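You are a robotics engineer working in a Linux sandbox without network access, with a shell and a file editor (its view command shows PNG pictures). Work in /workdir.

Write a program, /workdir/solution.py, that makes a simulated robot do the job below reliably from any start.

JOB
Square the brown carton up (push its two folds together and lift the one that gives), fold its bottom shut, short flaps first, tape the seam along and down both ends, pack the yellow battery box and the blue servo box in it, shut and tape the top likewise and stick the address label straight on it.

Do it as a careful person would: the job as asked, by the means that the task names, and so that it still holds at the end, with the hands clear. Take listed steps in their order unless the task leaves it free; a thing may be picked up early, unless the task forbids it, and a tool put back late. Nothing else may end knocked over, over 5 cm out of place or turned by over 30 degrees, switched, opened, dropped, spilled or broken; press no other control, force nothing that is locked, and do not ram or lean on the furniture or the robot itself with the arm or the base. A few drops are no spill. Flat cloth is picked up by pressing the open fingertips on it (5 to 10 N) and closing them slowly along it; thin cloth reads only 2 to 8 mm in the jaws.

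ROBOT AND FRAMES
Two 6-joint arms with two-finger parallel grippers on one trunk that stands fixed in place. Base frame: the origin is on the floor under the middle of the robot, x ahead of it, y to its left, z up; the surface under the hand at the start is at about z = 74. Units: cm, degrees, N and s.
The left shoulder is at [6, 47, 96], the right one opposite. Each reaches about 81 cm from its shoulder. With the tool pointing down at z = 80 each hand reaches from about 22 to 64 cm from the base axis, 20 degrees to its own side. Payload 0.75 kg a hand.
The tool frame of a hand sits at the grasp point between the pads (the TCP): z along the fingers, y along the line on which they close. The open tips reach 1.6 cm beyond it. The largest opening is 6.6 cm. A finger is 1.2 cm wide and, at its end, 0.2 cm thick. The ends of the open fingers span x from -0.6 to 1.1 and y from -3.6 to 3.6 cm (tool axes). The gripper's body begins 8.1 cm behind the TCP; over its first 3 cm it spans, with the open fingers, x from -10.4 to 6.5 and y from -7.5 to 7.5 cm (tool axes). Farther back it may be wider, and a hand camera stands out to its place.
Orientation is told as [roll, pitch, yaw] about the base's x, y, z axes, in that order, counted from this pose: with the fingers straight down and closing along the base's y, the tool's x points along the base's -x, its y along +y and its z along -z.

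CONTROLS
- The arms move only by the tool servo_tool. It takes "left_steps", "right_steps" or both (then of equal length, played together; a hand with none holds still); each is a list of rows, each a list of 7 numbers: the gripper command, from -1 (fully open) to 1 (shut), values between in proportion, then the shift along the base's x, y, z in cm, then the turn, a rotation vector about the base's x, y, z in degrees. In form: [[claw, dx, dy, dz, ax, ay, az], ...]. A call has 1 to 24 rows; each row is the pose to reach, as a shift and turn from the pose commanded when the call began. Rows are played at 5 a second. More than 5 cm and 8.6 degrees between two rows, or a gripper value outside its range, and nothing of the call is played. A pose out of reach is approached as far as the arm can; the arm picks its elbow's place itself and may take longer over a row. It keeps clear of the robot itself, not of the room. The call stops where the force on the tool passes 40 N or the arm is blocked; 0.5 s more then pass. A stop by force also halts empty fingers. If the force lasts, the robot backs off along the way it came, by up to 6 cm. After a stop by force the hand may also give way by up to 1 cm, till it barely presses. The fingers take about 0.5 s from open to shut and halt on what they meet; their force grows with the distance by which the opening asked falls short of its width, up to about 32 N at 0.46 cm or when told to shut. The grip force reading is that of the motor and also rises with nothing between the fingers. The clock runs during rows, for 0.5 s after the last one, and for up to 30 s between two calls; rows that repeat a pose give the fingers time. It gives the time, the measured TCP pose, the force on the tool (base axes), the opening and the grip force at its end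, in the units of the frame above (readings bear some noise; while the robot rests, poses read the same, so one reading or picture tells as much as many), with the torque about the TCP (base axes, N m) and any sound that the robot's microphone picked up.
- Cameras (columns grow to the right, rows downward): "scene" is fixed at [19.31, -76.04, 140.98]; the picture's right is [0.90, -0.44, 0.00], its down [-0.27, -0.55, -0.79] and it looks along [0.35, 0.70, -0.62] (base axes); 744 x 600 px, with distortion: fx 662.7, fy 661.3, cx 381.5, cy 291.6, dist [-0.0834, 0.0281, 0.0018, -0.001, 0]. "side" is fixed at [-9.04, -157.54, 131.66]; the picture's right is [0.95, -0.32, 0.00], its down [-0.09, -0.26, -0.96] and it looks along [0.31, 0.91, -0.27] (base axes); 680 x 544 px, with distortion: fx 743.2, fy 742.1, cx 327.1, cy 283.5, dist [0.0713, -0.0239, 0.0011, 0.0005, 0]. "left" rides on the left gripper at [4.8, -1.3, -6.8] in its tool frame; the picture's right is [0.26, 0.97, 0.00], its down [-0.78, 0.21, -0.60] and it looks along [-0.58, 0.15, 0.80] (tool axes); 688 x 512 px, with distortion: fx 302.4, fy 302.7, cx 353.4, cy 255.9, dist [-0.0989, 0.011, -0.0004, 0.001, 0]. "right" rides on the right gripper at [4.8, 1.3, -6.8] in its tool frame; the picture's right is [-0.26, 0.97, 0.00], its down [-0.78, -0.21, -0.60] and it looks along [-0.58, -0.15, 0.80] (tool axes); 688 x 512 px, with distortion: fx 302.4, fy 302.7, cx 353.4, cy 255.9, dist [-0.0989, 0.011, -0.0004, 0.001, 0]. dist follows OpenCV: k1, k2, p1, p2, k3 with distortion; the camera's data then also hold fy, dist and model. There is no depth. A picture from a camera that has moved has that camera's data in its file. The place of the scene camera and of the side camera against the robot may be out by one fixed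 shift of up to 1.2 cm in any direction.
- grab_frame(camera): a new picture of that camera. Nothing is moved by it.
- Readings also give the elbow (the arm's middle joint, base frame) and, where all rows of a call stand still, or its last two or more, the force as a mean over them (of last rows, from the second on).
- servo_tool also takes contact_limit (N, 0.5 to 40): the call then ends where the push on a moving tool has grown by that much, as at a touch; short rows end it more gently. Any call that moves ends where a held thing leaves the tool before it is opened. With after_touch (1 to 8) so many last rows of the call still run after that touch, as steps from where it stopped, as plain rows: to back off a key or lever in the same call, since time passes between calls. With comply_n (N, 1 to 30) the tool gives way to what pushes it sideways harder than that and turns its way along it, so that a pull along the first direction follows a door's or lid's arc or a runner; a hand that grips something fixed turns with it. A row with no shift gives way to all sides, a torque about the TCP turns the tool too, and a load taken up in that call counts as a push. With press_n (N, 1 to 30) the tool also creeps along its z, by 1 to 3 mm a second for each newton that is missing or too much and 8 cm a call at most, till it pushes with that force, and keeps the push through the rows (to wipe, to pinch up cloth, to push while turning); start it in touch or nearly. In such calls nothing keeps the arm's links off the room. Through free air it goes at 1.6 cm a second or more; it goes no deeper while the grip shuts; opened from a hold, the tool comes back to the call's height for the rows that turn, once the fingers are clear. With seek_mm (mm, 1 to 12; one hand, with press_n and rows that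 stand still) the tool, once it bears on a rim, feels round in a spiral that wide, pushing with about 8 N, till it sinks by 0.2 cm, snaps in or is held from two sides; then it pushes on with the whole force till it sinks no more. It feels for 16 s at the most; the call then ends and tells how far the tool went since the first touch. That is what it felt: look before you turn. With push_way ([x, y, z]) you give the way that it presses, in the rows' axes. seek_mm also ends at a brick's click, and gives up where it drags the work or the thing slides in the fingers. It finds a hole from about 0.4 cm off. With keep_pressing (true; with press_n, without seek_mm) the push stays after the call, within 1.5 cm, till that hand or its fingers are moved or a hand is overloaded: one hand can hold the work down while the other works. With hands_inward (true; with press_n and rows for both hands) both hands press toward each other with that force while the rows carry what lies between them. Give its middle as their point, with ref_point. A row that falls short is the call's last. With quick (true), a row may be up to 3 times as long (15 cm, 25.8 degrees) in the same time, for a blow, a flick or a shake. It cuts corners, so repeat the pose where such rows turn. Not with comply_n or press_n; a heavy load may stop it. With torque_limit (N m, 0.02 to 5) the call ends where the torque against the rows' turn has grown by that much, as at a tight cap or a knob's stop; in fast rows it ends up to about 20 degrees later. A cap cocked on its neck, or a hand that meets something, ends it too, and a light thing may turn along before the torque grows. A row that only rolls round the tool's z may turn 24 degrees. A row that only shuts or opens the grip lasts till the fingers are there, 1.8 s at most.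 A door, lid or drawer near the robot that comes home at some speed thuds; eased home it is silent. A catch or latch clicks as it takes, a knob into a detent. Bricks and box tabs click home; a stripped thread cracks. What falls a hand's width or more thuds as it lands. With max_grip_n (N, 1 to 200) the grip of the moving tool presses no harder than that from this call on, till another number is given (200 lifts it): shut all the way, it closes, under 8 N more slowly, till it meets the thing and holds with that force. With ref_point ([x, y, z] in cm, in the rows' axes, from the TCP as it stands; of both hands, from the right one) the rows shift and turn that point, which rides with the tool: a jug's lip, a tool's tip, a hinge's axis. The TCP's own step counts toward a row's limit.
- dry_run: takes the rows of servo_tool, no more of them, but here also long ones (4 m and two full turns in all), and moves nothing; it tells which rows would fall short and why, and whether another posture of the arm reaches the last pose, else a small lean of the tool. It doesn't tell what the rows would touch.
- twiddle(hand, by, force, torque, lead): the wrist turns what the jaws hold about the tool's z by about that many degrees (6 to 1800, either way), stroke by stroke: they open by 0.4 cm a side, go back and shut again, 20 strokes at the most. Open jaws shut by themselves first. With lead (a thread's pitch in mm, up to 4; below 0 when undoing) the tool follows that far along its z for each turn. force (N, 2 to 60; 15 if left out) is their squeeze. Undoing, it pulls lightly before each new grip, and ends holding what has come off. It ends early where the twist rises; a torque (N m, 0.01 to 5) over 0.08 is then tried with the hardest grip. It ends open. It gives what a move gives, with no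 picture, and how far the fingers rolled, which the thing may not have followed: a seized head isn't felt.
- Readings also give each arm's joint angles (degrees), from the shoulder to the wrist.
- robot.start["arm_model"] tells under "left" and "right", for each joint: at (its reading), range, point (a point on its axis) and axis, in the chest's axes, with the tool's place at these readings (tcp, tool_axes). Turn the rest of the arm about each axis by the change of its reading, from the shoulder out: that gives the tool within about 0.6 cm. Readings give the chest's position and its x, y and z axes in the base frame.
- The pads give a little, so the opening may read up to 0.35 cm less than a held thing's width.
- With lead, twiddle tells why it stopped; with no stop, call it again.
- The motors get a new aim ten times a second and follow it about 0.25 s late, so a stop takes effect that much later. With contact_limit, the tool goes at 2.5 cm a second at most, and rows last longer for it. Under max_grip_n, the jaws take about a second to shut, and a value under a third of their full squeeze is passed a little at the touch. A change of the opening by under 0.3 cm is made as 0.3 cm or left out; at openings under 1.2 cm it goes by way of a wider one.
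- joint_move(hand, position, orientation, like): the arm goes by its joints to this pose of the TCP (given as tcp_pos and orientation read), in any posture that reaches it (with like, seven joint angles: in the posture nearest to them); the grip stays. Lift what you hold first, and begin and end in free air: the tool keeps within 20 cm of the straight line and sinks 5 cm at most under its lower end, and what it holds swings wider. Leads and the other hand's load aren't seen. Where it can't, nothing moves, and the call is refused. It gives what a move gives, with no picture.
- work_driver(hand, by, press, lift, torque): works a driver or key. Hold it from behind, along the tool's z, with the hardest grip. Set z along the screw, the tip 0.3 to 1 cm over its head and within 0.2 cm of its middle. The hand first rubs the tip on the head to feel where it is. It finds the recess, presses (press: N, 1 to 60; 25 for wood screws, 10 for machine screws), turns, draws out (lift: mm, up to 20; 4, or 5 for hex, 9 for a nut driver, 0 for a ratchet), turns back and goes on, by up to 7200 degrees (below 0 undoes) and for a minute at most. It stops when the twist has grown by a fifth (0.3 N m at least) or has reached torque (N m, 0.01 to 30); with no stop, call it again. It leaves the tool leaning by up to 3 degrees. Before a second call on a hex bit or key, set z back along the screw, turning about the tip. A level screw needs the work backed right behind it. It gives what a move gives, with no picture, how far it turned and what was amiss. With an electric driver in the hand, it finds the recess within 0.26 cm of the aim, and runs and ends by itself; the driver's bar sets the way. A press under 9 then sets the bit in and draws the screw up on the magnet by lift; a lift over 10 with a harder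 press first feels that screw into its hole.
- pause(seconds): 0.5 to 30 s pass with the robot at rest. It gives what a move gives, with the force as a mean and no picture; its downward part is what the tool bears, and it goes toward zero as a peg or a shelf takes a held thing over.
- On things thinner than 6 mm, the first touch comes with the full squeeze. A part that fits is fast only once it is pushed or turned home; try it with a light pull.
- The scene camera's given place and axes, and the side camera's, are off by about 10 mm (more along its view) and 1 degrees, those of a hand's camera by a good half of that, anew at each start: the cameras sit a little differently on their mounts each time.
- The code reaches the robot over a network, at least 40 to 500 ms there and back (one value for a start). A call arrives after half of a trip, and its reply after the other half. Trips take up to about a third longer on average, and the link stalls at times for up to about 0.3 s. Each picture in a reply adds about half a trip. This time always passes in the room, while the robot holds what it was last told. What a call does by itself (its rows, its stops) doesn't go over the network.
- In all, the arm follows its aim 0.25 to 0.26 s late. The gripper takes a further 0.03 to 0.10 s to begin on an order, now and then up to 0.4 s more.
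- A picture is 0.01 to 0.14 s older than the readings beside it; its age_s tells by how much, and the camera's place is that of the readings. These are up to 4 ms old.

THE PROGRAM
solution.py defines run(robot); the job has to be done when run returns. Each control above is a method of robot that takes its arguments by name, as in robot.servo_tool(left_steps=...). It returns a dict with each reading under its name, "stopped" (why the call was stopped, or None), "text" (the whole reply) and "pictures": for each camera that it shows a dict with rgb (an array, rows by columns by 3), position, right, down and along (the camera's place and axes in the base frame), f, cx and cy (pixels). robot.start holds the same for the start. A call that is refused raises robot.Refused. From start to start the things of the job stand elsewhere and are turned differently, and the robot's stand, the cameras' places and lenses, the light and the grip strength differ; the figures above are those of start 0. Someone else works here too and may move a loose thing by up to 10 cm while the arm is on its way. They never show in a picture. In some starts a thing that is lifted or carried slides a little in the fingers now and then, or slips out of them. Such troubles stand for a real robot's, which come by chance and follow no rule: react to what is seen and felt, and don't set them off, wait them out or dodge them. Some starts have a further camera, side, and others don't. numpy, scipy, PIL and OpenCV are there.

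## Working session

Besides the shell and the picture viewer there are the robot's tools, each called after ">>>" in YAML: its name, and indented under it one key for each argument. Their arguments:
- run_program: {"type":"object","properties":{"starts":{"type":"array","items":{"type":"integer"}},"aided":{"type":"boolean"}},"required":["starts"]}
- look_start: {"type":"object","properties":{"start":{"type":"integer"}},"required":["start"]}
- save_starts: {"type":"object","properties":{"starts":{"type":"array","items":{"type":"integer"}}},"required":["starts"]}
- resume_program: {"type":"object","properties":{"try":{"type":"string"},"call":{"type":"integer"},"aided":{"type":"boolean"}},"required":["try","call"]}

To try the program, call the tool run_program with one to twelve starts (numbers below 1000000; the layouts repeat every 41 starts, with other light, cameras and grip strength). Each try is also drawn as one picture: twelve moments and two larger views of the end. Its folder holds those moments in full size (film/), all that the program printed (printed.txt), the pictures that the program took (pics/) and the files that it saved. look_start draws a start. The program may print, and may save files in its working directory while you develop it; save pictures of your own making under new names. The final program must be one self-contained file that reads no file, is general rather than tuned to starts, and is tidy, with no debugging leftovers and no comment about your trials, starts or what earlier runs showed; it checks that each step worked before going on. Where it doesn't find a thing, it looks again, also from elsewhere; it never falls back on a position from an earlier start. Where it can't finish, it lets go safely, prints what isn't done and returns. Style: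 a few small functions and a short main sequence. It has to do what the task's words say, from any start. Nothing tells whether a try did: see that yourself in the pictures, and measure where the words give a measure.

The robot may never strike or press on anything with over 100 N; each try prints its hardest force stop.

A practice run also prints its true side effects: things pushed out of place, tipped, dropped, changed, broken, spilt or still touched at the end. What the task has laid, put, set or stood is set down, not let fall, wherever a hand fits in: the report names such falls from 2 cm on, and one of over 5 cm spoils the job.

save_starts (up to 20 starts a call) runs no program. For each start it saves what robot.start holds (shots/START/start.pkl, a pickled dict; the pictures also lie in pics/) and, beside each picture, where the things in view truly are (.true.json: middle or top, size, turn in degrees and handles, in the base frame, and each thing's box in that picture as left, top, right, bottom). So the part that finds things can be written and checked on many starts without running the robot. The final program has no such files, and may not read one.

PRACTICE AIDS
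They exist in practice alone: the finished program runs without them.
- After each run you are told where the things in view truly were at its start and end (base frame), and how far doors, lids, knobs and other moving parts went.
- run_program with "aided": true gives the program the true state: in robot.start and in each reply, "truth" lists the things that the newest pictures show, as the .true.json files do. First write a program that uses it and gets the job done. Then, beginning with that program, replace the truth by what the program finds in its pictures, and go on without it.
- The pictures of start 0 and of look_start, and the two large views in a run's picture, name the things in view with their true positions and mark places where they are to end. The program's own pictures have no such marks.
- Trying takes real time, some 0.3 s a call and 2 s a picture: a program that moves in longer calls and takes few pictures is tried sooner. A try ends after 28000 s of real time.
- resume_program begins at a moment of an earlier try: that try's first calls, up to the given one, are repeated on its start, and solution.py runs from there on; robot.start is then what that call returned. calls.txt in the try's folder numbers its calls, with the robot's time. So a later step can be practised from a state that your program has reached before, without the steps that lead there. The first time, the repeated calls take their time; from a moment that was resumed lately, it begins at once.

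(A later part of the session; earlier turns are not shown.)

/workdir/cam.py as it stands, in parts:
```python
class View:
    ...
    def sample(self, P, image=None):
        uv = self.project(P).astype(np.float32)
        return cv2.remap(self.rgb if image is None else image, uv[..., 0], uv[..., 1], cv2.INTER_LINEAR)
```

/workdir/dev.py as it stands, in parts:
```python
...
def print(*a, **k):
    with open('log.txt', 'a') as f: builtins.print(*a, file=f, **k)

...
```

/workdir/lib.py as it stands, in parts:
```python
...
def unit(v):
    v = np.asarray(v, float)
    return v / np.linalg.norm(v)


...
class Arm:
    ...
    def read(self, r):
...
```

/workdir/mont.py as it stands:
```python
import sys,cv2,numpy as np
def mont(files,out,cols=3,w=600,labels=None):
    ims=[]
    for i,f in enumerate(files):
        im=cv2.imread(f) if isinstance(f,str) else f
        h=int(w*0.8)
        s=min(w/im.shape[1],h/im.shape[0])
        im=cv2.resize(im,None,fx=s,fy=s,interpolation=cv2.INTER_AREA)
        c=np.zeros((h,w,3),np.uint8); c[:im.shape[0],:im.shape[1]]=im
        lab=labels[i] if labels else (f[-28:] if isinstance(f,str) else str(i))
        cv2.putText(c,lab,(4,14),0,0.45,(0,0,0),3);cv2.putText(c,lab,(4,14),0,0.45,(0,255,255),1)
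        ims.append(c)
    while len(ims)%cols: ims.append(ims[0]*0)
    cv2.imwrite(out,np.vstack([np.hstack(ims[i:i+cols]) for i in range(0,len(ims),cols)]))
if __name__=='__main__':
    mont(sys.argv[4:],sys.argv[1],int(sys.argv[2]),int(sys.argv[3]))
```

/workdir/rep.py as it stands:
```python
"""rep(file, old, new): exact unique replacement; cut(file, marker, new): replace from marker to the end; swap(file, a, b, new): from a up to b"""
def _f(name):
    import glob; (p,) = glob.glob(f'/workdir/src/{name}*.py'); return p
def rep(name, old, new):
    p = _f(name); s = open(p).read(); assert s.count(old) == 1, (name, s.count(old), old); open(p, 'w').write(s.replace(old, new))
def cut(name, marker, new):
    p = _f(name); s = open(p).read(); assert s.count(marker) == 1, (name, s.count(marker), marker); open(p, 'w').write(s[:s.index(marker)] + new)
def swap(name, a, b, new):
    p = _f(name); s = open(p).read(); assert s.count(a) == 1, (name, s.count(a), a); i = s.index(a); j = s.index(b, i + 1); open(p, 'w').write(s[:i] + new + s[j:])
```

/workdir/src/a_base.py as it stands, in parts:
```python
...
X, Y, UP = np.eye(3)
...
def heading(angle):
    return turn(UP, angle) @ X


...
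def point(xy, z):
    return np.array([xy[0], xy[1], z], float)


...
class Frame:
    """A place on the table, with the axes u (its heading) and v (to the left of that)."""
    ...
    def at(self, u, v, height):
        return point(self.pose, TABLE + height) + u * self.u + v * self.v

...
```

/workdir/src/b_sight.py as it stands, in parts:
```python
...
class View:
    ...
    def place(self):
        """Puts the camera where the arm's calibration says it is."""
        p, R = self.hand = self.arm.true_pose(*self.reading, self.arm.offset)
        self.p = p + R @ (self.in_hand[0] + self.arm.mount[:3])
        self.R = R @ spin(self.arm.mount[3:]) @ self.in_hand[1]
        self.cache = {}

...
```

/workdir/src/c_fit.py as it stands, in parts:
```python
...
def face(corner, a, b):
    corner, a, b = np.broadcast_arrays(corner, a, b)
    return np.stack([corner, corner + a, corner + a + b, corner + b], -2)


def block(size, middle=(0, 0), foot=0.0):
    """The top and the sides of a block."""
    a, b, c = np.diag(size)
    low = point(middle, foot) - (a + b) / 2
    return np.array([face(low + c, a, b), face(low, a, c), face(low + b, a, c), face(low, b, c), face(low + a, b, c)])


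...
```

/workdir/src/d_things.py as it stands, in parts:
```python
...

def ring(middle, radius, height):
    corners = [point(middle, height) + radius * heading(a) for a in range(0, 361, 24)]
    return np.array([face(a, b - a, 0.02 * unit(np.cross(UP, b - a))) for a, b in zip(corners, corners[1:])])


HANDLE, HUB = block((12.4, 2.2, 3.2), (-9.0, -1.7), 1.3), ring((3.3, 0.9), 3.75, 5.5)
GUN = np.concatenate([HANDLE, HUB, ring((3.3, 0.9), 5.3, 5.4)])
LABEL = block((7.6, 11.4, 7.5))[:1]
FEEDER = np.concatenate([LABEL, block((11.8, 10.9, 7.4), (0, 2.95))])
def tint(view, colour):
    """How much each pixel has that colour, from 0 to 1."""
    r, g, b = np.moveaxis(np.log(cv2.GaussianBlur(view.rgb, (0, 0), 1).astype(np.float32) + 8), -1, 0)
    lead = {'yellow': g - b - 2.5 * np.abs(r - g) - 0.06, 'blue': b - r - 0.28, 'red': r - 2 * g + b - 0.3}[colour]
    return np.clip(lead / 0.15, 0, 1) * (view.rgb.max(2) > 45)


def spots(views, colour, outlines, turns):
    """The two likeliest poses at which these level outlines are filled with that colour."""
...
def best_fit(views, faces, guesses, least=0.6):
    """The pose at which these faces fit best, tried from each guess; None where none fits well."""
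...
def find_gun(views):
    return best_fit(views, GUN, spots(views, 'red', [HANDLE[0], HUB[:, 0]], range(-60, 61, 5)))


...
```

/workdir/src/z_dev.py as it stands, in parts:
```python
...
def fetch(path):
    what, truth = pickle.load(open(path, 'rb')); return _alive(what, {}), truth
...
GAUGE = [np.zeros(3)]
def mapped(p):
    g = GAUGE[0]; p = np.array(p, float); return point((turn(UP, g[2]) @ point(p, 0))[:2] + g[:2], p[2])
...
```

View /workdir/v/a.png

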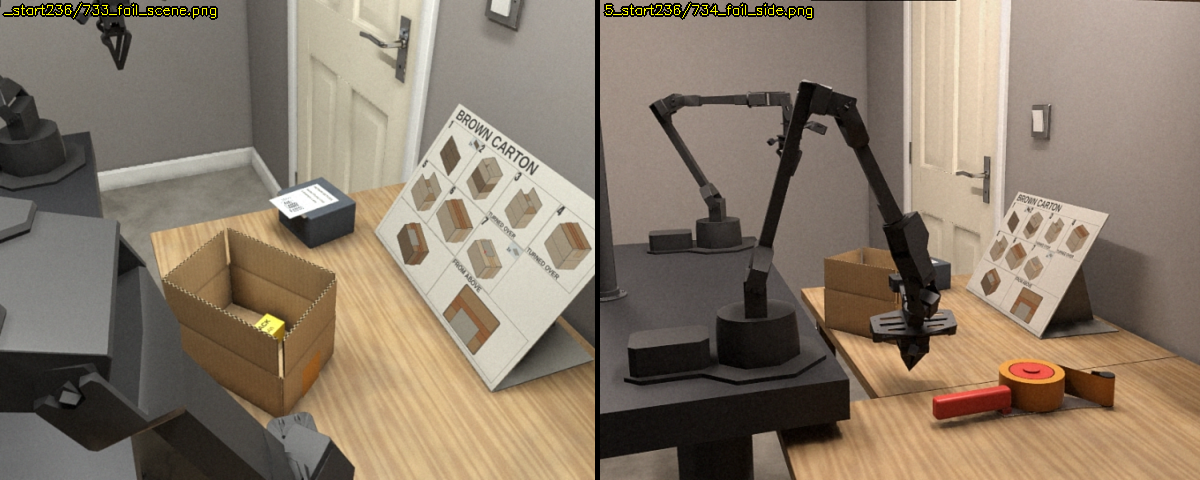

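```bash
cd /workdir && cat src/c_fit.py; cat o.py; ls runs/125_start231/*look.pk | sort -t/ -k3 -n | tail -32 | xargs -n1 basename | tr '\n' ' '
```

```text
# ---------------------------------------------------------------- fitting shapes to pictures

def edge_field(rgb, clear, blur):
    """Where a picture has edges and which way they run: the cosine and sine of twice their normal's angle."""
    image = cv2.GaussianBlur(np.log(rgb.astype(np.float32) + 15), (0, 0), 0.8)
    dy, dx = np.gradient(image, axis=(0, 1))
    energy = cv2.GaussianBlur((dx * dx + dy * dy).mean(2), (0, 0), 1.6) + 0.009 ** 2
    field = np.stack([(dx * dx - dy * dy).mean(2), (2 * dx * dy).mean(2)], -1) * (clear / energy)[..., None]
    return cv2.GaussianBlur(field, (0, 0), blur) * np.float32(np.sqrt(1 + blur ** 2 / 2))


def hidden(eye, points, faces):
    """Which points the faces (parallelograms) hide from the eye."""
    a, b = faces[:, 1] - faces[:, 0], faces[:, 3] - faces[:, 0]
    frames = np.linalg.inv(np.stack([a, b, np.cross(a, b) / np.linalg.norm(np.cross(a, b), axis=1)[:, None]], -1))
    e = np.einsum('fij,fj->fi', frames, eye - faces[:, 0])
    p = np.einsum('fij,nfj->nfi', frames, points[:, None] - faces[:, 0])
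    t = e[:, 2] / (e[:, 2] - p[..., 2] + 1e-9)
    hit = e[:, :2] + t[..., None] * (p[..., :2] - e[:, :2])
    return ((t > 0) & (t < 0.998) & (hit > 0).all(-1) & (hit < 1).all(-1)).any(1)


def agreement(views, shape, guess, spacing):
    """Gives a function that scores many poses near the guess by how well the shape's edges lie on the views' edges,
    and the number of places at which it compares them."""
    faces = shape(guess[None])[0]
    ends = np.roll(faces, -1, 1).reshape(-1, 3)
    counts = np.round(np.linalg.norm(ends - faces.reshape(-1, 3), axis=1) / spacing).astype(int)
    edge = np.repeat(np.arange(len(counts)), counts)
    part = np.concatenate([(np.arange(n) + 0.5) / max(n, 1) for n in counts])[:, None]

    def marks(x):
        faces = shape(x)
        a, b = (f.reshape(len(x), -1, 3)[:, edge] for f in (faces, np.roll(faces, -1, 2)))
        return (a + part * (b - a)).astype(np.float32), (b - a).astype(np.float32)

    points = marks(guess[None])[0][0]
    shown = [v.sees(points) & ~hidden(v.p, points, faces) for v in views]

    def score(x, blur):
        if len(x) > 1000:
            return np.concatenate([score(x[i:i + 1000], blur) for i in range(0, len(x), 1000)])
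        points, ways = marks(x)
        total = np.zeros(len(x))
        for v, seen in zip(views, shown):
            if seen.any():
                here = v.project(points[:, seen])
                dx, dy = np.moveaxis(v.project(points[:, seen] + 0.02 * ways[:, seen]) - here, -1, 0)
                field = cv2.remap(v.edges(blur), here.astype(np.float32), None, cv2.INTER_LINEAR)
                total += ((field[..., 0] * (dy * dy - dx * dx) - field[..., 1] * 2 * dx * dy)
                          / (dx * dx + dy * dy + 1e-9)).sum(1)
        return total / max(np.sum(shown), 20)

    return score, np.sum(shown)


def fit(views, shape, guess, spread, tries=1200, spacing=1.5):
    """The pose near the guess at which the shape fits the views best, and how well it fits."""
    random, guess, spread = np.random.default_rng(0), np.array(guess, float), np.array(spread, float)
    crowd = guess + spread * random.normal(size=(tries, len(guess)))
    for blur, rounds in ((5, 5), (2, 6), (0.6, 6)):
        score = agreement(views, shape, crowd[:20].mean(0) if blur < 5 else guess, spacing)[0]
        for _ in range(rounds):
            crowd = crowd[np.argsort(-score(crowd, blur))[:40]]
            a, b, c = crowd[random.integers(0, 40, (3, 200))]
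            steps = spread * random.normal(size=a.shape) * (random.random(a.shape) < 0.4) * 0.1 * blur
            crowd = np.concatenate([crowd, a + 0.6 * (b - c) + steps * random.random((200, 1))])
    scores = score(crowd, 0.6)
    return crowd[scores.argmax()], scores.max()


def placed(faces, x):
    """Faces put on the table at the places and turns x[:, :3]."""
    c, s = (f(np.radians(x[:, 2]))[:, None, None] for f in (np.cos, np.sin))
    along, across, up = np.moveaxis(faces + np.zeros((len(x), 1, 1, 1)), -1, 0)
    return np.stack([x[:, 0, None, None] + c * along - s * across, x[:, 1, None, None] + s * along + c * across,
                     TABLE + up], -1)


def face(corner, a, b):
    corner, a, b = np.broadcast_arrays(corner, a, b)
    return np.stack([corner, corner + a, corner + a + b, corner + b], -2)


def block(size, middle=(0, 0), foot=0.0):
    """The top and the sides of a block."""
    a, b, c = np.diag(size)
    low = point(middle, foot) - (a + b) / 2
    return np.array([face(low + c, a, b), face(low, a, c), face(low + b, a, c), face(low, b, c), face(low + a, b, c)])


def mosaic(views, images, points):
    """The views' images at the points, blended so that the steepest views count most."""
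    weights = np.array([v.sees(points) * ((v.p[2] - points[..., 2]) / np.linalg.norm(points - v.p, axis=-1)) ** 4
                        for v in views])
    values = np.array([v.sample(image, points) for v, image in zip(views, images)])
    return np.einsum('vij,vij...->ij...', weights / (weights.sum(0) + 0.02), values)


class Plan:
    """The table from straight above, pieced together from views at one height; shapes are fitted to it roughly."""
    low, high, per_cm, p = np.array([16, -86]), np.array([76, 38]), 4, np.array([45, 0, 1e4])

    def __init__(self, views, height):
        points = grid(self.low, self.high, TABLE + height, self.per_cm)
        rgb = mosaic(views, [cv2.GaussianBlur(v.rgb, (0, 0), 1) for v in views], points)
        self.edges = functools.cache(lambda blur: edge_field(rgb, 1.0, blur).astype(np.float32))

    def project(self, points):
        return (points[..., :2] - self.low) * self.per_cm

    def sees(self, points):
        return np.ones(points.shape[:-1], bool)
import glob,sys,json
exec(''.join(open(f).read() for f in sorted(glob.glob('/workdir/src/?_*.py')))); print=builtins.print
119_look.pk 120_look.pk 121_look.pk 122_look.pk 123_look.pk 124_look.pk 125_look.pk 126_look.pk 127_look.pk 128_look.pk 129_look.pk 130_look.pk 131_look.pk 132_look.pk 133_look.pk 134_look.pk 135_look.pk 136_look.pk 137_look.pk 138_look.pk 139_look.pk 140_look.pk 141_look.pk 142_look.pk 143_look.pk 144_look.pk 145_look.pk 146_look.pk 147_look.pk 148_look.pk 149_look.pk 150_look.pk 
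```

```bash
cd /workdir && cat src/b_sight.py
```

```text
# ---------------------------------------------------------------- the hand cameras

CAMERA = np.array([4.8, 1.3, -8.4])         # the right hand's, from the fingertips; the left one's is mirrored
SIGHT = np.array([-0.38, -0.12, 0.92])      # the way in which it sees past the fingers best
ASIDE = {'left': [28, 42, 104], 'right': [30, -56, 102]}
SURVEY = {      # joint angles from which the cameras see the table with the wrists set very differently
    'left': [[7, -19, 140, 74, 40, 104], [9, 10, 93, 35, 96, -12], [40, 30, 74, 41, 89, 1],
             [32, 40, 48, 45, 94, 100], [59, 5, 93, -1, 56, 101], [47, 33, 54, -10, 79, -99],
             [70, 10, 110, -69, 42, -112]],
    'right': [[-35, -19, 136, 63, 68, 84], [-17, 10, 107, 55, 80, 95], [35, -10, 137, 79, 39, 18],
              [31, 29, 72, 31, 90, 14], [40, 31, 53, -17, 99, -110], [54, 30, 75, -52, 93, -121],
              [41, -29, 139, -56, 66, -53]]}


class View:
    """A picture from a hand camera: projects points and casts rays in the base frame."""

    def __init__(self, picture, arm):
        self.arm, self.reading, self.width = arm, arm.reading, arm.width
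        self.rgb = np.ascontiguousarray(picture['rgb'])
        self.K = np.array([[picture['f'], 0, picture['cx']], [0, picture.get('fy', picture['f']), picture['cy']],
                           [0, 0, 1.0]])
        self.dist = np.array(picture.get('dist', np.zeros(5)), float)
        u, _, vt = np.linalg.svd(np.column_stack([picture['right'], picture['down'], picture['along']]))
        _, p, R = arm.reading
        self.in_hand = R.T @ (picture['position'] - p), R.T @ u @ vt
        self.place()

    def place(self):
        """Puts the camera where the arm's calibration says it is."""
        p, R = self.hand = self.arm.true_pose(*self.reading, self.arm.offset)
        self.p = p + R @ (self.in_hand[0] + self.arm.mount[:3])
        self.R = R @ spin(self.arm.mount[3:]) @ self.in_hand[1]
        self.cache = {}

    def project(self, points):
        c = (points - self.p) @ self.R
        x, y = (np.clip(c[..., k] / np.maximum(c[..., 2], 1e-3), -1.7, 1.7) for k in (0, 1))
        k1, k2, p1, p2, k3 = self.dist
        r2 = np.minimum(x * x + y * y, 3.0)
        k = 1 + r2 * (k1 + r2 * (k2 + r2 * k3))
        bent = x * k + 2 * p1 * x * y + p2 * (r2 + 2 * x * x), y * k + p1 * (r2 + 2 * y * y) + 2 * p2 * x * y
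        return np.stack(bent, -1) * self.K[[0, 1], [0, 1]] + self.K[:2, 2]

    def rays(self, pixels):
        """In the camera's axes."""
        flat = cv2.undistortPointsIter(np.reshape(pixels, (-1, 1, 2)).astype(float), self.K, self.dist, None, None,
                                       (cv2.TERM_CRITERIA_COUNT, 25, 0))[:, 0]
        return np.column_stack([flat, np.ones(len(flat))])

    def sample(self, image, points):
        """The image's values where the points are seen; zero outside the picture."""
        pixels = self.project(points).astype(np.float32)
        rows = pixels.reshape(-1, pixels.shape[-2], 2)
        values = np.concatenate([cv2.remap(image, part, None, cv2.INTER_LINEAR)
                                 for part in np.array_split(rows, len(rows) // 30000 + 1)])
        return values.reshape(pixels.shape[:-1] + image.shape[2:])

    def clear(self):
        """A mask of the picture without its rim and the hand's own fingers."""
        if 'clear' not in self.cache:
            mask = np.ones(self.rgb.shape[:2], np.float32)
            for side in (-1, 1):
                outline = (FINGER + self.width / 2 * Y) * [1, side, 1]
                pixels = self.project(self.hand[0] + outline @ self.hand[1].T)
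                pixels = np.concatenate([pixels, pixels[-4:] + [side * 150, 400], pixels[-4:] + [0, 400]])
                cv2.fillConvexPoly(mask, cv2.convexHull(pixels.astype(np.int32)), 0)
            self.cache['clear'] = cv2.erode(mask, np.ones((11, 11)), borderValue=0)
        return self.cache['clear']

    def sees(self, points):
        return self.sample(self.clear(), points) > 0.99

    def edges(self, blur):
        if blur not in self.cache:
            self.cache[blur] = edge_field(self.rgb, self.clear(), blur)
        return self.cache[blur]


def grid(low, high, z, per_cm):
    """Level points in rows of y and columns of x."""
    x, y = np.meshgrid(*(np.arange(a, b, 1 / per_cm) for a, b in zip(low, high)))
    return np.stack([x, y, np.full_like(x, z)], -1)


def table_features(view):
    """Places, rays and descriptors of the features in a view, found as if seen from straight above."""
    low, per_cm = np.array([18, -60]), 11
    points = grid(low, [72, 32], TABLE, per_cm)
    steep = np.linalg.norm(points - view.p, axis=-1) < 1.8 * (view.p[2] - TABLE)
    mask = cv2.erode((view.sees(points) & steep).astype(np.uint8), np.ones((7, 7)))
    image = view.sample(view.rgb[..., 2] // 2 + view.rgb[..., 1] // 2, points)
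    found, descriptors = cv2.SIFT_create(contrastThreshold=0.006).detectAndCompute(image, mask)
    best = np.argsort([-f.response for f in found])[:2500]
    places = np.array([point(low + np.array(found[k].pt) / per_cm - 0.25 / per_cm, TABLE) for k in best])
    return places, view.rays(view.project(places)), descriptors[best]


def matched_rays(views):
    """For features that look alike in two views: the views' numbers, the rays, and whether they fit a plane."""
    features, out = [table_features(v) for v in views], []
    for (i, a), (j, b) in itertools.combinations(enumerate(features), 2):
        pairs = np.array([(m.queryIdx, m.trainIdx) for m, other in cv2.BFMatcher().knnMatch(a[2], b[2], k=2)
                          if m.distance < 0.85 * other.distance], int).reshape(-1, 2)
        pairs = pairs[np.linalg.norm(a[0][pairs[:, 0]] - b[0][pairs[:, 1]], axis=1) < 10]
        if len(pairs) >= 10:
            good = cv2.findHomography(a[0][pairs[:, 0], :2], b[0][pairs[:, 1], :2], cv2.RANSAC, 0.3)[1].ravel()
            out += [(i, j, a[1][m], b[1][n], bool(g) and good.sum() >= 12) for (m, n), g in zip(pairs, good)]
    return [np.array(column) for column in zip(*out)]


def calibrate(arms, views):
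    """Finds the joints' offsets and the cameras' mounts at which all views agree. Gives what is left of the error."""
    first, second, first_ray, second_ray, use = matched_rays(views)
    spread = np.tile([1, 0.25, 0.25, 3, 3, 3, 0.7, 0.7, 0.9, 0.5, 0.5, 0.5], 2)

    def meeting(x):
        """How far each two rays miss each other, how high over the table they meet, and at what angle."""
        for arm, part in zip(arms, x.reshape(2, 2, 6)):
            arm.offset, arm.mount = part
        for v in views:
            v.place()
        places, axes = np.array([v.p for v in views]), np.array([v.R for v in views])
        ways = [np.einsum('nij,nj->ni', axes[k], ray) for k, ray in ((first, first_ray), (second, second_ray))]
        slopes = [w[:, :2] / w[:, 2:] for w in ways]
        hits = [places[k, :2] + s * (TABLE - places[k, 2:]) for k, s in zip((first, second), slopes)]
        gap, parallax = hits[0] - hits[1], slopes[0] - slopes[1]
        angle = np.linalg.norm(parallax, axis=1)
        return ((gap[:, 0] * parallax[:, 1] - gap[:, 1] * parallax[:, 0]) / angle,
                -(gap * parallax).sum(1) / angle ** 2, angle)

    def errors(x, noise, use, level):
        miss, height, angle = meeting(x)
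        e = np.concatenate([miss[use], (height * angle)[level]]) / noise
        return np.concatenate([np.sign(e) * np.sqrt(np.log1p(e * e)) * 0.5, x / spread])

    x, level = np.zeros(24), np.zeros_like(use)
    for noise in (1.0, 0.2, 0.1, 0.07, 0.07):
        x = least_squares(errors, x, args=(noise, use, level), x_scale=spread, max_nfev=10).x
        miss, height, angle = meeting(x)
        if noise < 1:
            use = (np.abs(miss) < 0.3) & (height > -1.5) & (height < 12)
            heights = np.arange(-1.5, 1.5, 0.02)
            density = np.exp(-((height[use & (angle > 0.3), None] - heights) / 0.15) ** 2).sum(0)
            peaks = (density == ndimage.maximum_filter1d(density, 31)) & (density > 0.35 * density.max())
            level = use & (np.abs(height - heights[peaks][0]) < 0.2 + 0.05 / angle) & (angle > 0.2)
    print('CAL', use.sum(), level.sum(), np.bincount(np.r_[first[use], second[use]]), np.median(np.abs(miss[use])).round(3), heights[peaks], '\n', x.reshape(2, 12))  #DEV
    return np.median(np.abs(miss[use]))


def photo(bot, arm):
    return View(bot.robot.grab_frame(camera=arm.side)['pictures'][arm.side], arm)


def look(bot, arm, target, distance, *sights):
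    """Pictures of the target from that distance, looking about along each sight. The hand starts high and empty."""
    views, mirror = [], np.array([1, arm.mirror[0], 1])
    for sight in sights or [-UP]:
        options = []
        for lean, roll in itertools.product((0, 0.2, 0.4, 0.7), range(0, 360, 20)):
            way = unit(unit(sight) + lean * heading(bearing(target - arm.shoulder)))
            R = turn(way, roll) @ tool(way, Y) @ tool(SIGHT * mirror, Y).T
            p = target - distance * way - R @ (CAMERA * mirror)
            q, hand = arm.joints(p, R), hand_points(p, R)
            free = np.all((hand[:, 0] < 60) & ((hand[:, 0] > 20) | (hand[:, 2] > 93)))
            if free and arm.slack(p, R) > 6 and q[4] > 15 and abs(q[3]) < 100:
                options.append((np.abs(q - arm.q).sum() + 500 * lean, p, R))
        if options:
            _, p, R = min(options, key=lambda o: o[0])
            bot.travel({arm: (p, R, OPEN)})
            bot.pause()
            views.append(photo(bot, arm))
    if not views:
        raise Trouble('there is no place to look from')
    keep('look', views)  #DEV
    return views


def rise(bot, *arms, height=95):
    """The hands go up: straight, or with the fingers turning down where the wrist would lock on that way."""
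    for arm in arms:
        p, R = point(arm.aim, max(arm.aim[2], height)), arm.aim_R
        while np.linalg.norm(arm.wrist(p, R)) > 60.2:
            p = p - 0.5 * heading(bearing(p - arm.shoulder))
        if arm.ease([(stop, R) for stop in np.linspace(arm.aim, p, 12)], arm.q) > 5 or R[2, 2] < -0.9:
            bot.check(bot.move(arm, p, free=True))
        else:
            bot.travel({arm: (p, spin(45 * np.cross(R[:, 2], -UP)) @ R, arm.grip)})


def stand_aside(bot, *arms):
    """The hands rise and go to the sides."""
    rise(bot, *arms)
    bot.travel({arm: (np.array(ASIDE[arm.side], float), DOWN, OPEN) for arm in arms})


def survey(bot):
    """Looks over the table with both hands, and calibrates them on what they see."""
    views = []
    stand_aside(bot, *bot.arms)
    for arm in bot.arms:
        for q in SURVEY[arm.side]:
            bot.travel({arm: (*arm.forward(np.array(q, float)), OPEN)})
            bot.pause()
            views.append(photo(bot, arm))
        stand_aside(bot, arm)
    keep('survey', views)  #DEV
    if calibrate(bot.arms, views) > 0.1:
        raise Trouble('the hand cameras do not agree')
    for arm in bot.arms:
        arm.read(bot.reply)
        arm.rest()
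    return views
```

```bash
cd /workdir && cat > /tmp/f1.py <<'E'
exec(open('/workdir/o.py').read())
ims=[]
for k in range(91,106):
    try: views,T=fetch(f'runs/125_start231/{k}_look.pk')
    except Exception as e: continue
    for v in views:
        red=tint(v,'red').sum()
        print(k, v.arm.side, v.p.round(1), int(red))
        if red>1500: cv2.imwrite(f'v/fl_{k}.png', v.rgb[...,::-1]); ims.append(f'v/fl_{k}.png')
print(T['red tape gun'])
open('/tmp/ims','w').write(' '.join(ims[:4]))
E
python3 /tmp/f1.py; python3 mont.py v/a.png 2 688 $(cat /tmp/ims)
```

```text
91 right [ 40.8 -35.4 107.8] 2119
92 right [ 37.6 -35.2 107.9] 2183
93 right [ 52.  -25.3 107.4] 1972
94 right [ 45.4 -49.7 108.3] 3503
95 right [ 41.9 -12.4 107.5] 2040
96 right [ 40.7 -35.5 107.8] 2297
97 right [ 37.6 -35.2 107.9] 2182
98 right [ 51.9 -24.8 107.5] 1969
99 right [ 45.4 -49.8 108.3] 3488
100 right [ 41.9 -12.5 107.5] 2045
101 right [ 40.6 -35.6 107.7] 2360
102 right [ 37.7 -35.1 108. ] 2162
103 right [ 51.8 -24.9 107.5] 1998
104 right [ 45.5 -49.7 108.1] 3494
105 right [ 42.  -12.3 107.5] 2016
{'name': 'red tape gun', 'centre': [39.9, -39.8, 76.7], 'size': [30.7, 12.5, 5.8], 'yaw': 39.0, 'tilt': 176, 'foot_top_z': [72.7, 80.8], 'handles': [[31.6, -44.3, 76.1]], 'call': 1171}
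```

View /workdir/v/a.png

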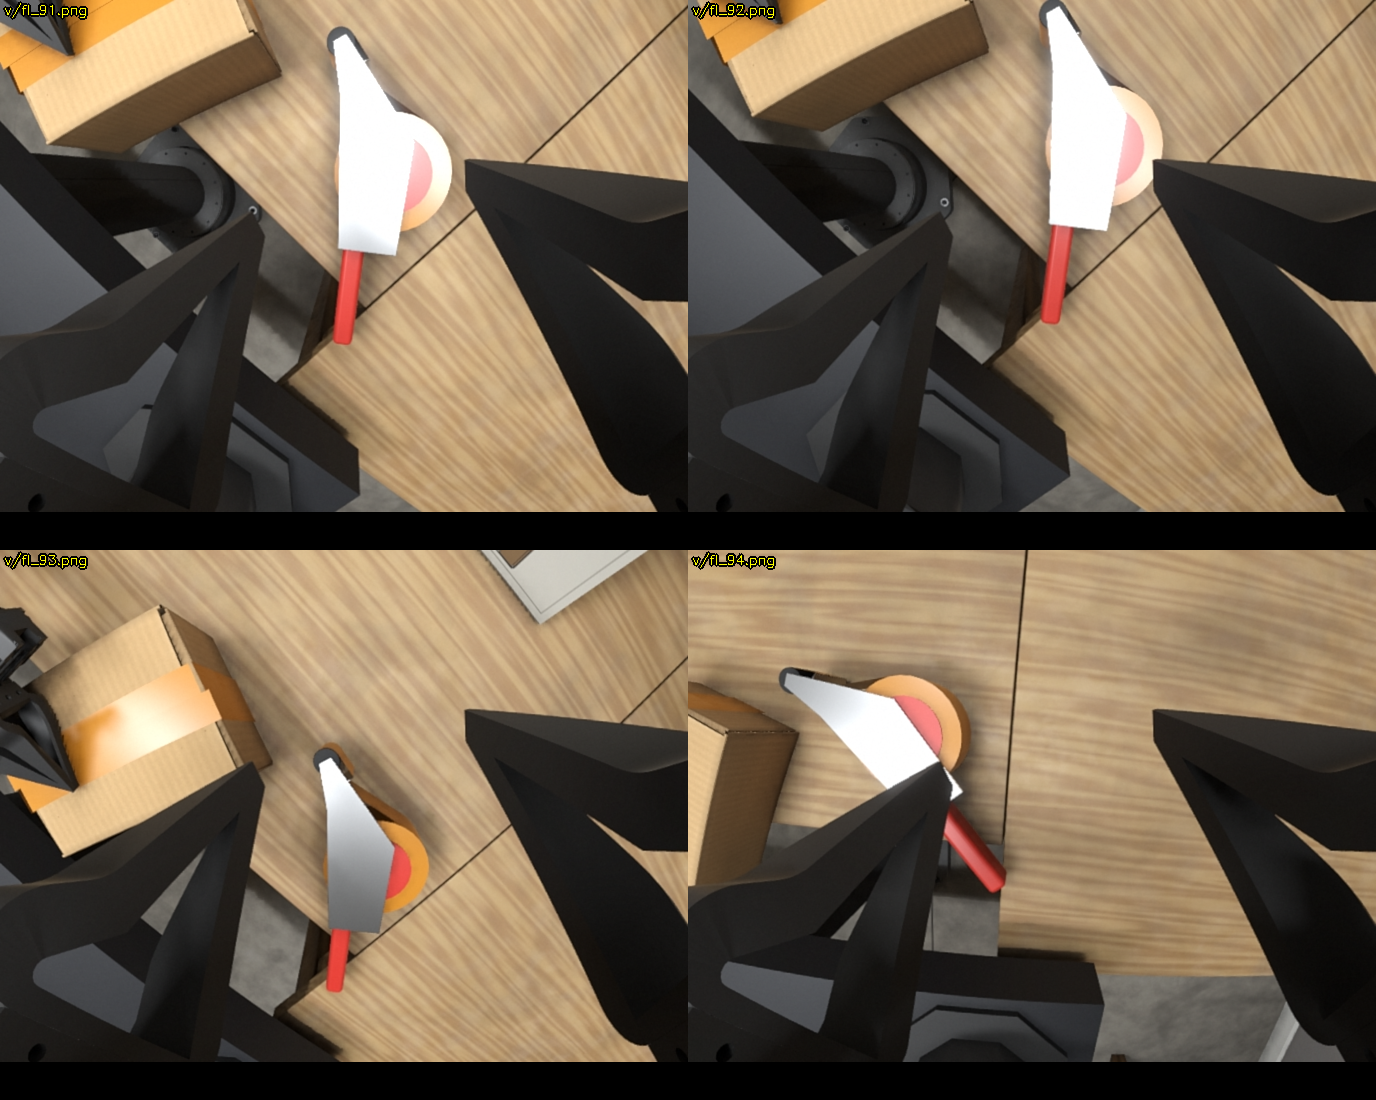

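```bash
cd /workdir && cat > /tmp/f2.py <<'E'
exec(open('/workdir/o.py').read())
bot,T=fetch(glob.glob('runs/125_start231/90_ck*')[0]); GAUGE[0]=bot.gauge
out=[]
for k in (91,93,94):
    views,_=fetch(f'runs/125_start231/{k}_look.pk'); v=views[0]
    F=Frame(np.r_[mapped([39.9,-39.8,76.7])[:2],39+GAUGE[0][2]])
    u,w=np.meshgrid(np.arange(-18,18,1/25),np.arange(9,-9,-1/25))
    P=F.at(0,0,5.7)+u[...,None]*F.u+w[...,None]*F.v
    im=v.sample(v.rgb,P)[...,::-1].copy()
    for a in range(-15,16,5): cv2.line(im,((a+18)*25,0),((a+18)*25,450),(0,150,0),1)
    for a in range(-5,6,5): cv2.line(im,(0,(9-a)*25),(900,(9-a)*25),(0,150,0),1)
    out.append(im)
print(F.pose)
cv2.imwrite('v/a.png',np.vstack(out[:2]))
E
python3 /tmp/f2.py; grep -h -B1 "seen gun" runs/12[45]_start*/log.txt | grep fits | awk -F']' '{print $2}' | awk '{print $1}' | sort -n | awk '{a[NR]=$1} END{for(i=1;i<=NR;i+=int(NR/40)+1) printf "%s ", a[i]; print NR}'; grep -h -B1 "seen gun" $(ls runs/1[12]?_start*/log.txt | grep -v 125_start231) | grep fits | awk -F']' '{print $2}' | awk '{print $1}' | sort -n | head -20 | tr '\n' ' '
```

```text
[ 41.22 -39.04  40.28]
0.65 0.68 0.71 0.73 0.83 0.88 0.93 0.95 0.96 0.97 0.97 0.99 0.99 1.00 1.01 1.01 1.01 1.02 1.02 1.03 1.03 1.04 1.04 1.05 1.06 1.06 1.06 1.07 1.08 1.09 1.09 1.10 128
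0.81 0.82 0.83 0.85 0.86 0.87 0.87 0.88 0.89 0.89 0.90 0.90 0.91 0.91 0.92 0.93 0.93 0.93 0.94 0.94 
```

View /workdir/v/a.png

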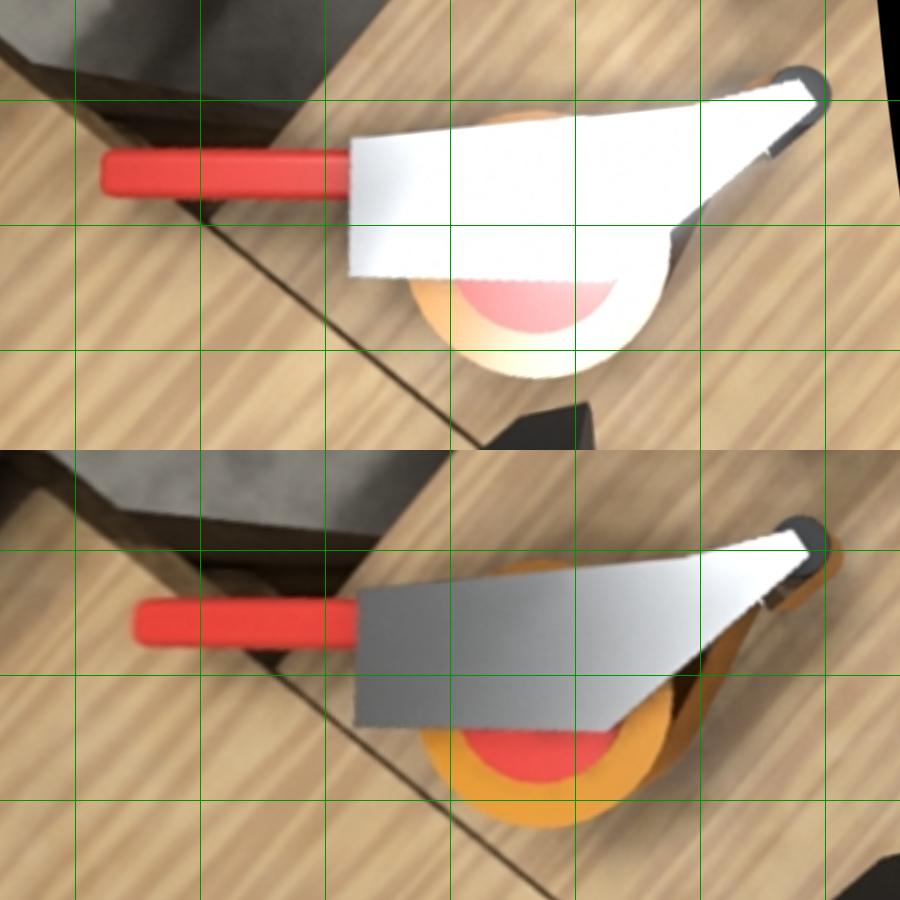

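```bash
cd /workdir && cat > /tmp/p1.py <<'E'
exec(open('/workdir/rep.py').read())
rep('d', '''def ring(middle, radius, height):
    corners = [point(middle, height) + radius * heading(a) for a in range(0, 361, 24)]
    return np.array([face(a, b - a, 0.02 * unit(np.cross(UP, b - a))) for a, b in zip(corners, corners[1:])])
''', '''def line(corners, height):
    """Edges from corner to corner, as thin faces."""
    corners = [point(corner, height) for corner in corners]
    return np.array([face(a, b - a, 0.02 * unit(np.cross(UP, b - a))) for a, b in zip(corners, corners[1:])])


def ring(middle, radius, height):
    return line([middle + radius * heading(a)[:2] for a in range(0, 361, 24)], height)
''')
rep('d', '''LABEL = block(''', '''OVERTURNED_GUN = np.concatenate([block((10.8, 2.2, 3.2), (-9.6, 1.8), 0.4), ring((3.5, -0.9), 5.3, 5.4)[8:14],
                                 line([(13.9, 5.8), (9.5, 4.8), (-4, 3.5), (-4, -2), (6.4, -2.2), (14.5, 4.8)], 5.6)])
LABEL = block(''')
rep('d', '''    return best_fit(views, GUN, spots(views, 'red', [HANDLE[0], HUB[:, 0]], range(-60, 61, 5)))
''', '''    return best_fit(views, GUN, spots(views, 'red', [HANDLE[0], HUB[:, 0]], range(-180, 180, 5)), 0.76)


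def find_overturned_gun(views):
    guesses = [spots(views, 'red', OVERTURNED_GUN[:1], range(a, a + 180, 5)) for a in (-90, 90)]
    return best_fit(views, OVERTURNED_GUN, sum(guesses, []), 0.76)
''')
E
python3 /tmp/p1.py; cat > /tmp/f3.py <<'E'
exec(open('/workdir/o.py').read())
import time
for k in list(range(91,97))+[4,5]:
    try: views,T=fetch(glob.glob(f'runs/125_start231/{k:02}_look.pk')[0])
    except Exception: continue
    t=time.time(); print(k,'normal'); find_gun(views); t1=time.time(); find_overturned_gun(views); print('  t',round(t1-t,1),round(time.time()-t1,1))
E
python3 /tmp/f3.py
```

```text
91 normal
   fits [ 41.82 -39.5   20.74] 0.38 [0.38 0.29 0.38 0.28]
   fits [ 41.15 -39.12  39.2 ] 1.09 [1.08 0.36 0.46 0.47 1.08 1.09 0.46 0.58]
  t 0.8 1.1
92 normal
   fits [  32.19  -46.69 -135.1 ] 0.40 [0.32 0.39 0.33 0.4 ]
   fits [ 41.21 -39.11  39.11] 1.05 [1.05 0.27 0.56 0.44 1.05 0.72 0.57 0.53]
  t 0.8 1.1
93 normal
   fits [  34.08  -45.1  -178.89] 0.33 [0.33 0.25]
   fits [ 41.22 -38.97  40.01] 1.00 [1.   0.56 0.38 0.36 1.   0.56 0.48 0.48]
  t 0.5 1.0
94 normal
   fits [ 41.84 -39.42  23.15] 0.52 [0.33 0.51 0.43 0.52]
   fits [ 41.22 -38.86  40.48] 1.16 [1.15 0.52 0.51 0.39 1.16 0.48 0.48 0.39]
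  t 0.7 1.0
95 normal
   fits [  36.96  -41.25 -111.38] 0.49 [0.28 0.46 0.43 0.49]
   fits [ 23.13 -44.84 243.78] 0.50 [0.46 0.4  0.19 0.23 0.46 0.37 0.5  0.22]
  t 0.7 0.9
96 normal
   fits [  30.38  -48.66 -134.13] 0.31 [0.3  0.31 0.27 0.29]
   fits [ 41.15 -39.12  39.35] 1.13 [1.13 0.34 0.43 0.39 1.12 0.38 0.45 0.6 ]
  t 0.8 1.1
5 normal
   fits []
   fits []
  t 0.2 0.2
```

```bash
cd /workdir && cat > /tmp/f4.py <<'E'
exec(open('/workdir/o.py').read())
said=[]
def print(*a,**k): said.append(' '.join(map(str,a)))
def score(): return said[-1].split(']')[1].split()[0] if len(said[-1].split(']'))>2 else '-'
for d in sorted(glob.glob('runs/12[45]_start*')):
    row=[]
    for f in sorted(glob.glob(d+'/*_survey.pk'))+sorted(glob.glob(d+'/*_look.pk')):
        if d.endswith('125_start231') and int(f.split('/')[-1].split('_')[0])>90: continue
        views,T=fetch(f)
        if 'survey' in f:
            bot,_=fetch(sorted(glob.glob(d+'/*ck_s0*'))[0])
            for v in views: v.arm=bot.L if v.arm.side=='left' else bot.R; v.place()
        elif len(views)>1 or views[0].p[2]<104 or views[0].p[1]>-30: continue
        old=best_fit(views, GUN, spots(views, 'red', [HANDLE[0], HUB[:, 0]], range(-60, 61, 5)))
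        if old is None: continue
        new=find_gun(views); s=score(); ov=find_overturned_gun(views)
        row.append(f"{s}/{score()}"+('' if new is not None and np.abs(new-old).max()<0.7 else f'!!{old}{new}'))
    builtins.print(d[5:],*row,flush=True)
E
timeout 560 python3 /tmp/f4.py
```

```text
124_start208 1.06/1.07 1.07/0.65 0.93/0.45 0.87/0.93 0.86/0.53 1.06/1.11
124_start209 1.02/1.08 0.98/0.56 0.82/0.42 0.87/0.53 0.81/0.46 1.02/1.06
124_start212 1.07/0.51 1.03/0.90 0.98/0.79 1.23/0.68 1.05/0.48 0.97/0.62 0.98/0.70!![ 45.81 -58.89   0.5 ][  30.51  -62.23 -180.95] 0.99/1.08
124_start216 1.06/0.52 0.99/0.93 0.95/0.70 1.00/0.95 1.01/0.68 1.02/0.98
124_start220 1.06/0.87 0.95/0.66 1.00/0.94 0.93/0.54
124_start222 0.97/0.48 1.01/0.52 0.94/1.05 0.91/0.55 0.89/0.70 0.99/0.93
124_start223 1.27/1.06!![ 43.27 -35.01   3.08][  25.52  -39.41 -176.58] 1.11/0.95 1.05/0.92 1.03/0.60 1.05/0.48 1.09/0.61
124_start224 1.09/0.54 1.06/0.83 1.02/0.69 1.02/0.99 1.05/0.56 1.03/0.89
124_start225 1.09/0.45 1.04/0.80
124_start231 1.02/0.84 1.05/0.97
124_start232 1.06/0.45 1.07/0.90 1.00/0.71 0.96/0.82 0.95/0.67 1.00/0.71
124_start233 1.06/0.48 1.02/0.89 0.99/0.73 0.93/0.43!![ 45.51 -63.02  12.69][  51.84  -60.51 -180.04] 0.99/0.83 0.96/0.65 1.01/0.56
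125_start225 1.07/0.45 1.02/0.92 1.01/0.69 1.09/0.51 0.96/0.70 1.07/0.46!![ 45.57 -58.47  -0.27][  52.24  -58.25 -207.11] 1.06/1.04
125_start231 1.02/0.76 1.08/0.96 0.99/0.80 1.01/0.96 0.38/0.99!![ 38.31 -37.25  41.66]None
125_start234 1.09/0.49 1.08/1.01 1.04/0.81 1.02/1.04 0.94/0.48 0.90/0.50
125_start236 1.05/0.53 1.04/0.97 0.97/0.51
125_start237 1.08/0.53 1.09/0.89 1.09/1.10 1.00/0.47 1.15/0.91!![ 45.58 -58.53   2.83][  27.86  -62.8  -177.27] 1.13/0.71
125_start238 1.01/0.45 1.05/0.55 1.09/0.49 1.01/0.80 1.01/0.51 1.02/0.74
125_start240 1.01/0.48 1.06/1.10 0.96/0.85 0.88/0.63 0.83/0.69 0.99/0.59
125_start241 1.07/0.49 1.10/0.88 1.03/0.70 1.04/0.88 0.98/0.74 1.03/0.57
125_start242 1.09/0.54 1.10/0.87 0.96/0.69 1.12/0.52 1.01/0.60 1.04/0.50 1.03/0.81!![ 46.49 -59.06   2.77][ 53.2  -58.07 164.12] 1.08/0.93
```

```bash
cd /workdir && cat > /tmp/p2.py <<'E'
exec(open('/workdir/rep.py').read())
rep('d', "range(-180, 180, 5)), 0.76)", "range(-80, 81, 5)), 0.76)")
rep('d', '''    guesses = [spots(views, 'red', OVERTURNED_GUN[:1], range(a, a + 180, 5)) for a in (-90, 90)]
    return best_fit(views, OVERTURNED_GUN, sum(guesses, []), 0.76)
''', '''    return best_fit(views, OVERTURNED_GUN, spots(views, 'red', OVERTURNED_GUN[:1], range(-80, 81, 5)), 0.76)
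''')
E
python3 /tmp/p2.py; cat rep.py; python3 /tmp/f3.py; sed -i 's/; ov=find_overturned_gun(views)//; s#f"{s}/{score()}"#s#' /tmp/f4.py; timeout 500 python3 /tmp/f4.py
```

```text
"""rep(file, old, new): exact unique replacement; cut(file, marker, new): replace from marker to the end; swap(file, a, b, new): from a up to b"""
def _f(name):
    import glob; (p,) = glob.glob(f'/workdir/src/{name}*.py'); return p
def rep(name, old, new):
    p = _f(name); s = open(p).read(); assert s.count(old) == 1, (name, s.count(old), old); open(p, 'w').write(s.replace(old, new))
def cut(name, marker, new):
    p = _f(name); s = open(p).read(); assert s.count(marker) == 1, (name, s.count(marker), marker); open(p, 'w').write(s[:s.index(marker)] + new)
def swap(name, a, b, new):
    p = _f(name); s = open(p).read(); assert s.count(a) == 1, (name, s.count(a), a); i = s.index(a); j = s.index(b, i + 1); open(p, 'w').write(s[:i] + new + s[j:])
91 normal
   fits [ 41.82 -39.5   20.74] 0.38 [0.38 0.38]
   fits [ 41.15 -39.12  39.2 ] 1.09 [1.08 0.36 1.08 1.09]
  t 0.4 0.5
92 normal
   fits [ 36.67 -32.21  52.01] 0.33 [0.32 0.33]
   fits [ 41.21 -39.11  39.11] 1.05 [1.05 0.27 1.05 0.72]
  t 0.4 0.5
93 normal
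   fits []
   fits [ 41.22 -38.97  40.01] 1.00 [1.   0.56 1.   0.56]
  t 0.1 0.5
94 normal
   fits [ 41.84 -39.42  23.15] 0.52 [0.51 0.52]
   fits [ 41.22 -38.86  40.48] 1.16 [1.15 0.52 1.16 0.48]
  t 0.4 0.5
95 normal
   fits [ 41.18 -35.52  33.17] 0.73 [0.73 0.57 0.72 0.47]
   fits [ 40.42 -37.56  46.42] 0.46 [0.46 0.4  0.46 0.37]
  t 0.5 0.4
96 normal
   fits [ 39.   -40.22  23.44] 0.30 [0.3  0.27]
   fits [ 41.15 -39.12  39.35] 1.13 [1.13 0.34 1.12 0.38]
  t 0.4 0.5
5 normal
   fits []
   fits []
  t 0.1 0.1
124_start208 1.06 1.07 0.93 0.87 0.86 1.06
124_start209 1.02 0.98 0.82 0.87 0.81 1.02
124_start212 1.08 1.03 0.98 1.23 1.05 0.97 0.97 0.99
124_start216 1.06 0.99 0.95 1.00 1.01 1.02
124_start220 1.06 0.95 1.00 0.93
124_start222 0.97 1.01 0.94 0.91 0.89 0.99
124_start223 1.06 1.11 1.05 1.03 1.05 1.09
124_start224 1.09 1.06 1.02 1.02 1.05 1.03
124_start225 1.09 1.04
124_start231 1.02 1.05
124_start232 1.06 1.07 1.00 0.96 0.95 1.00
124_start233 1.06 1.02 0.99 0.91 0.99 0.96 1.01
125_start225 1.07 1.02 1.01 1.09 0.96 1.04 1.06
125_start231 1.02 1.08 0.99 1.01 0.47!![ 38.31 -37.25  41.66]None
125_start234 1.09 1.08 1.04 1.02 0.94 0.90
125_start236 1.05 1.04 0.97
125_start237 1.08 1.09 1.09 1.00 1.03 1.13
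125_start238 1.01 1.05 1.09 1.01 1.01 1.02
125_start240 1.01 1.06 0.96 0.88 0.83 0.99
125_start241 1.07 1.10 1.03 1.04 0.98 1.03
125_start242 1.09 1.10 0.96 1.12 1.01 1.04 0.97 1.08
```

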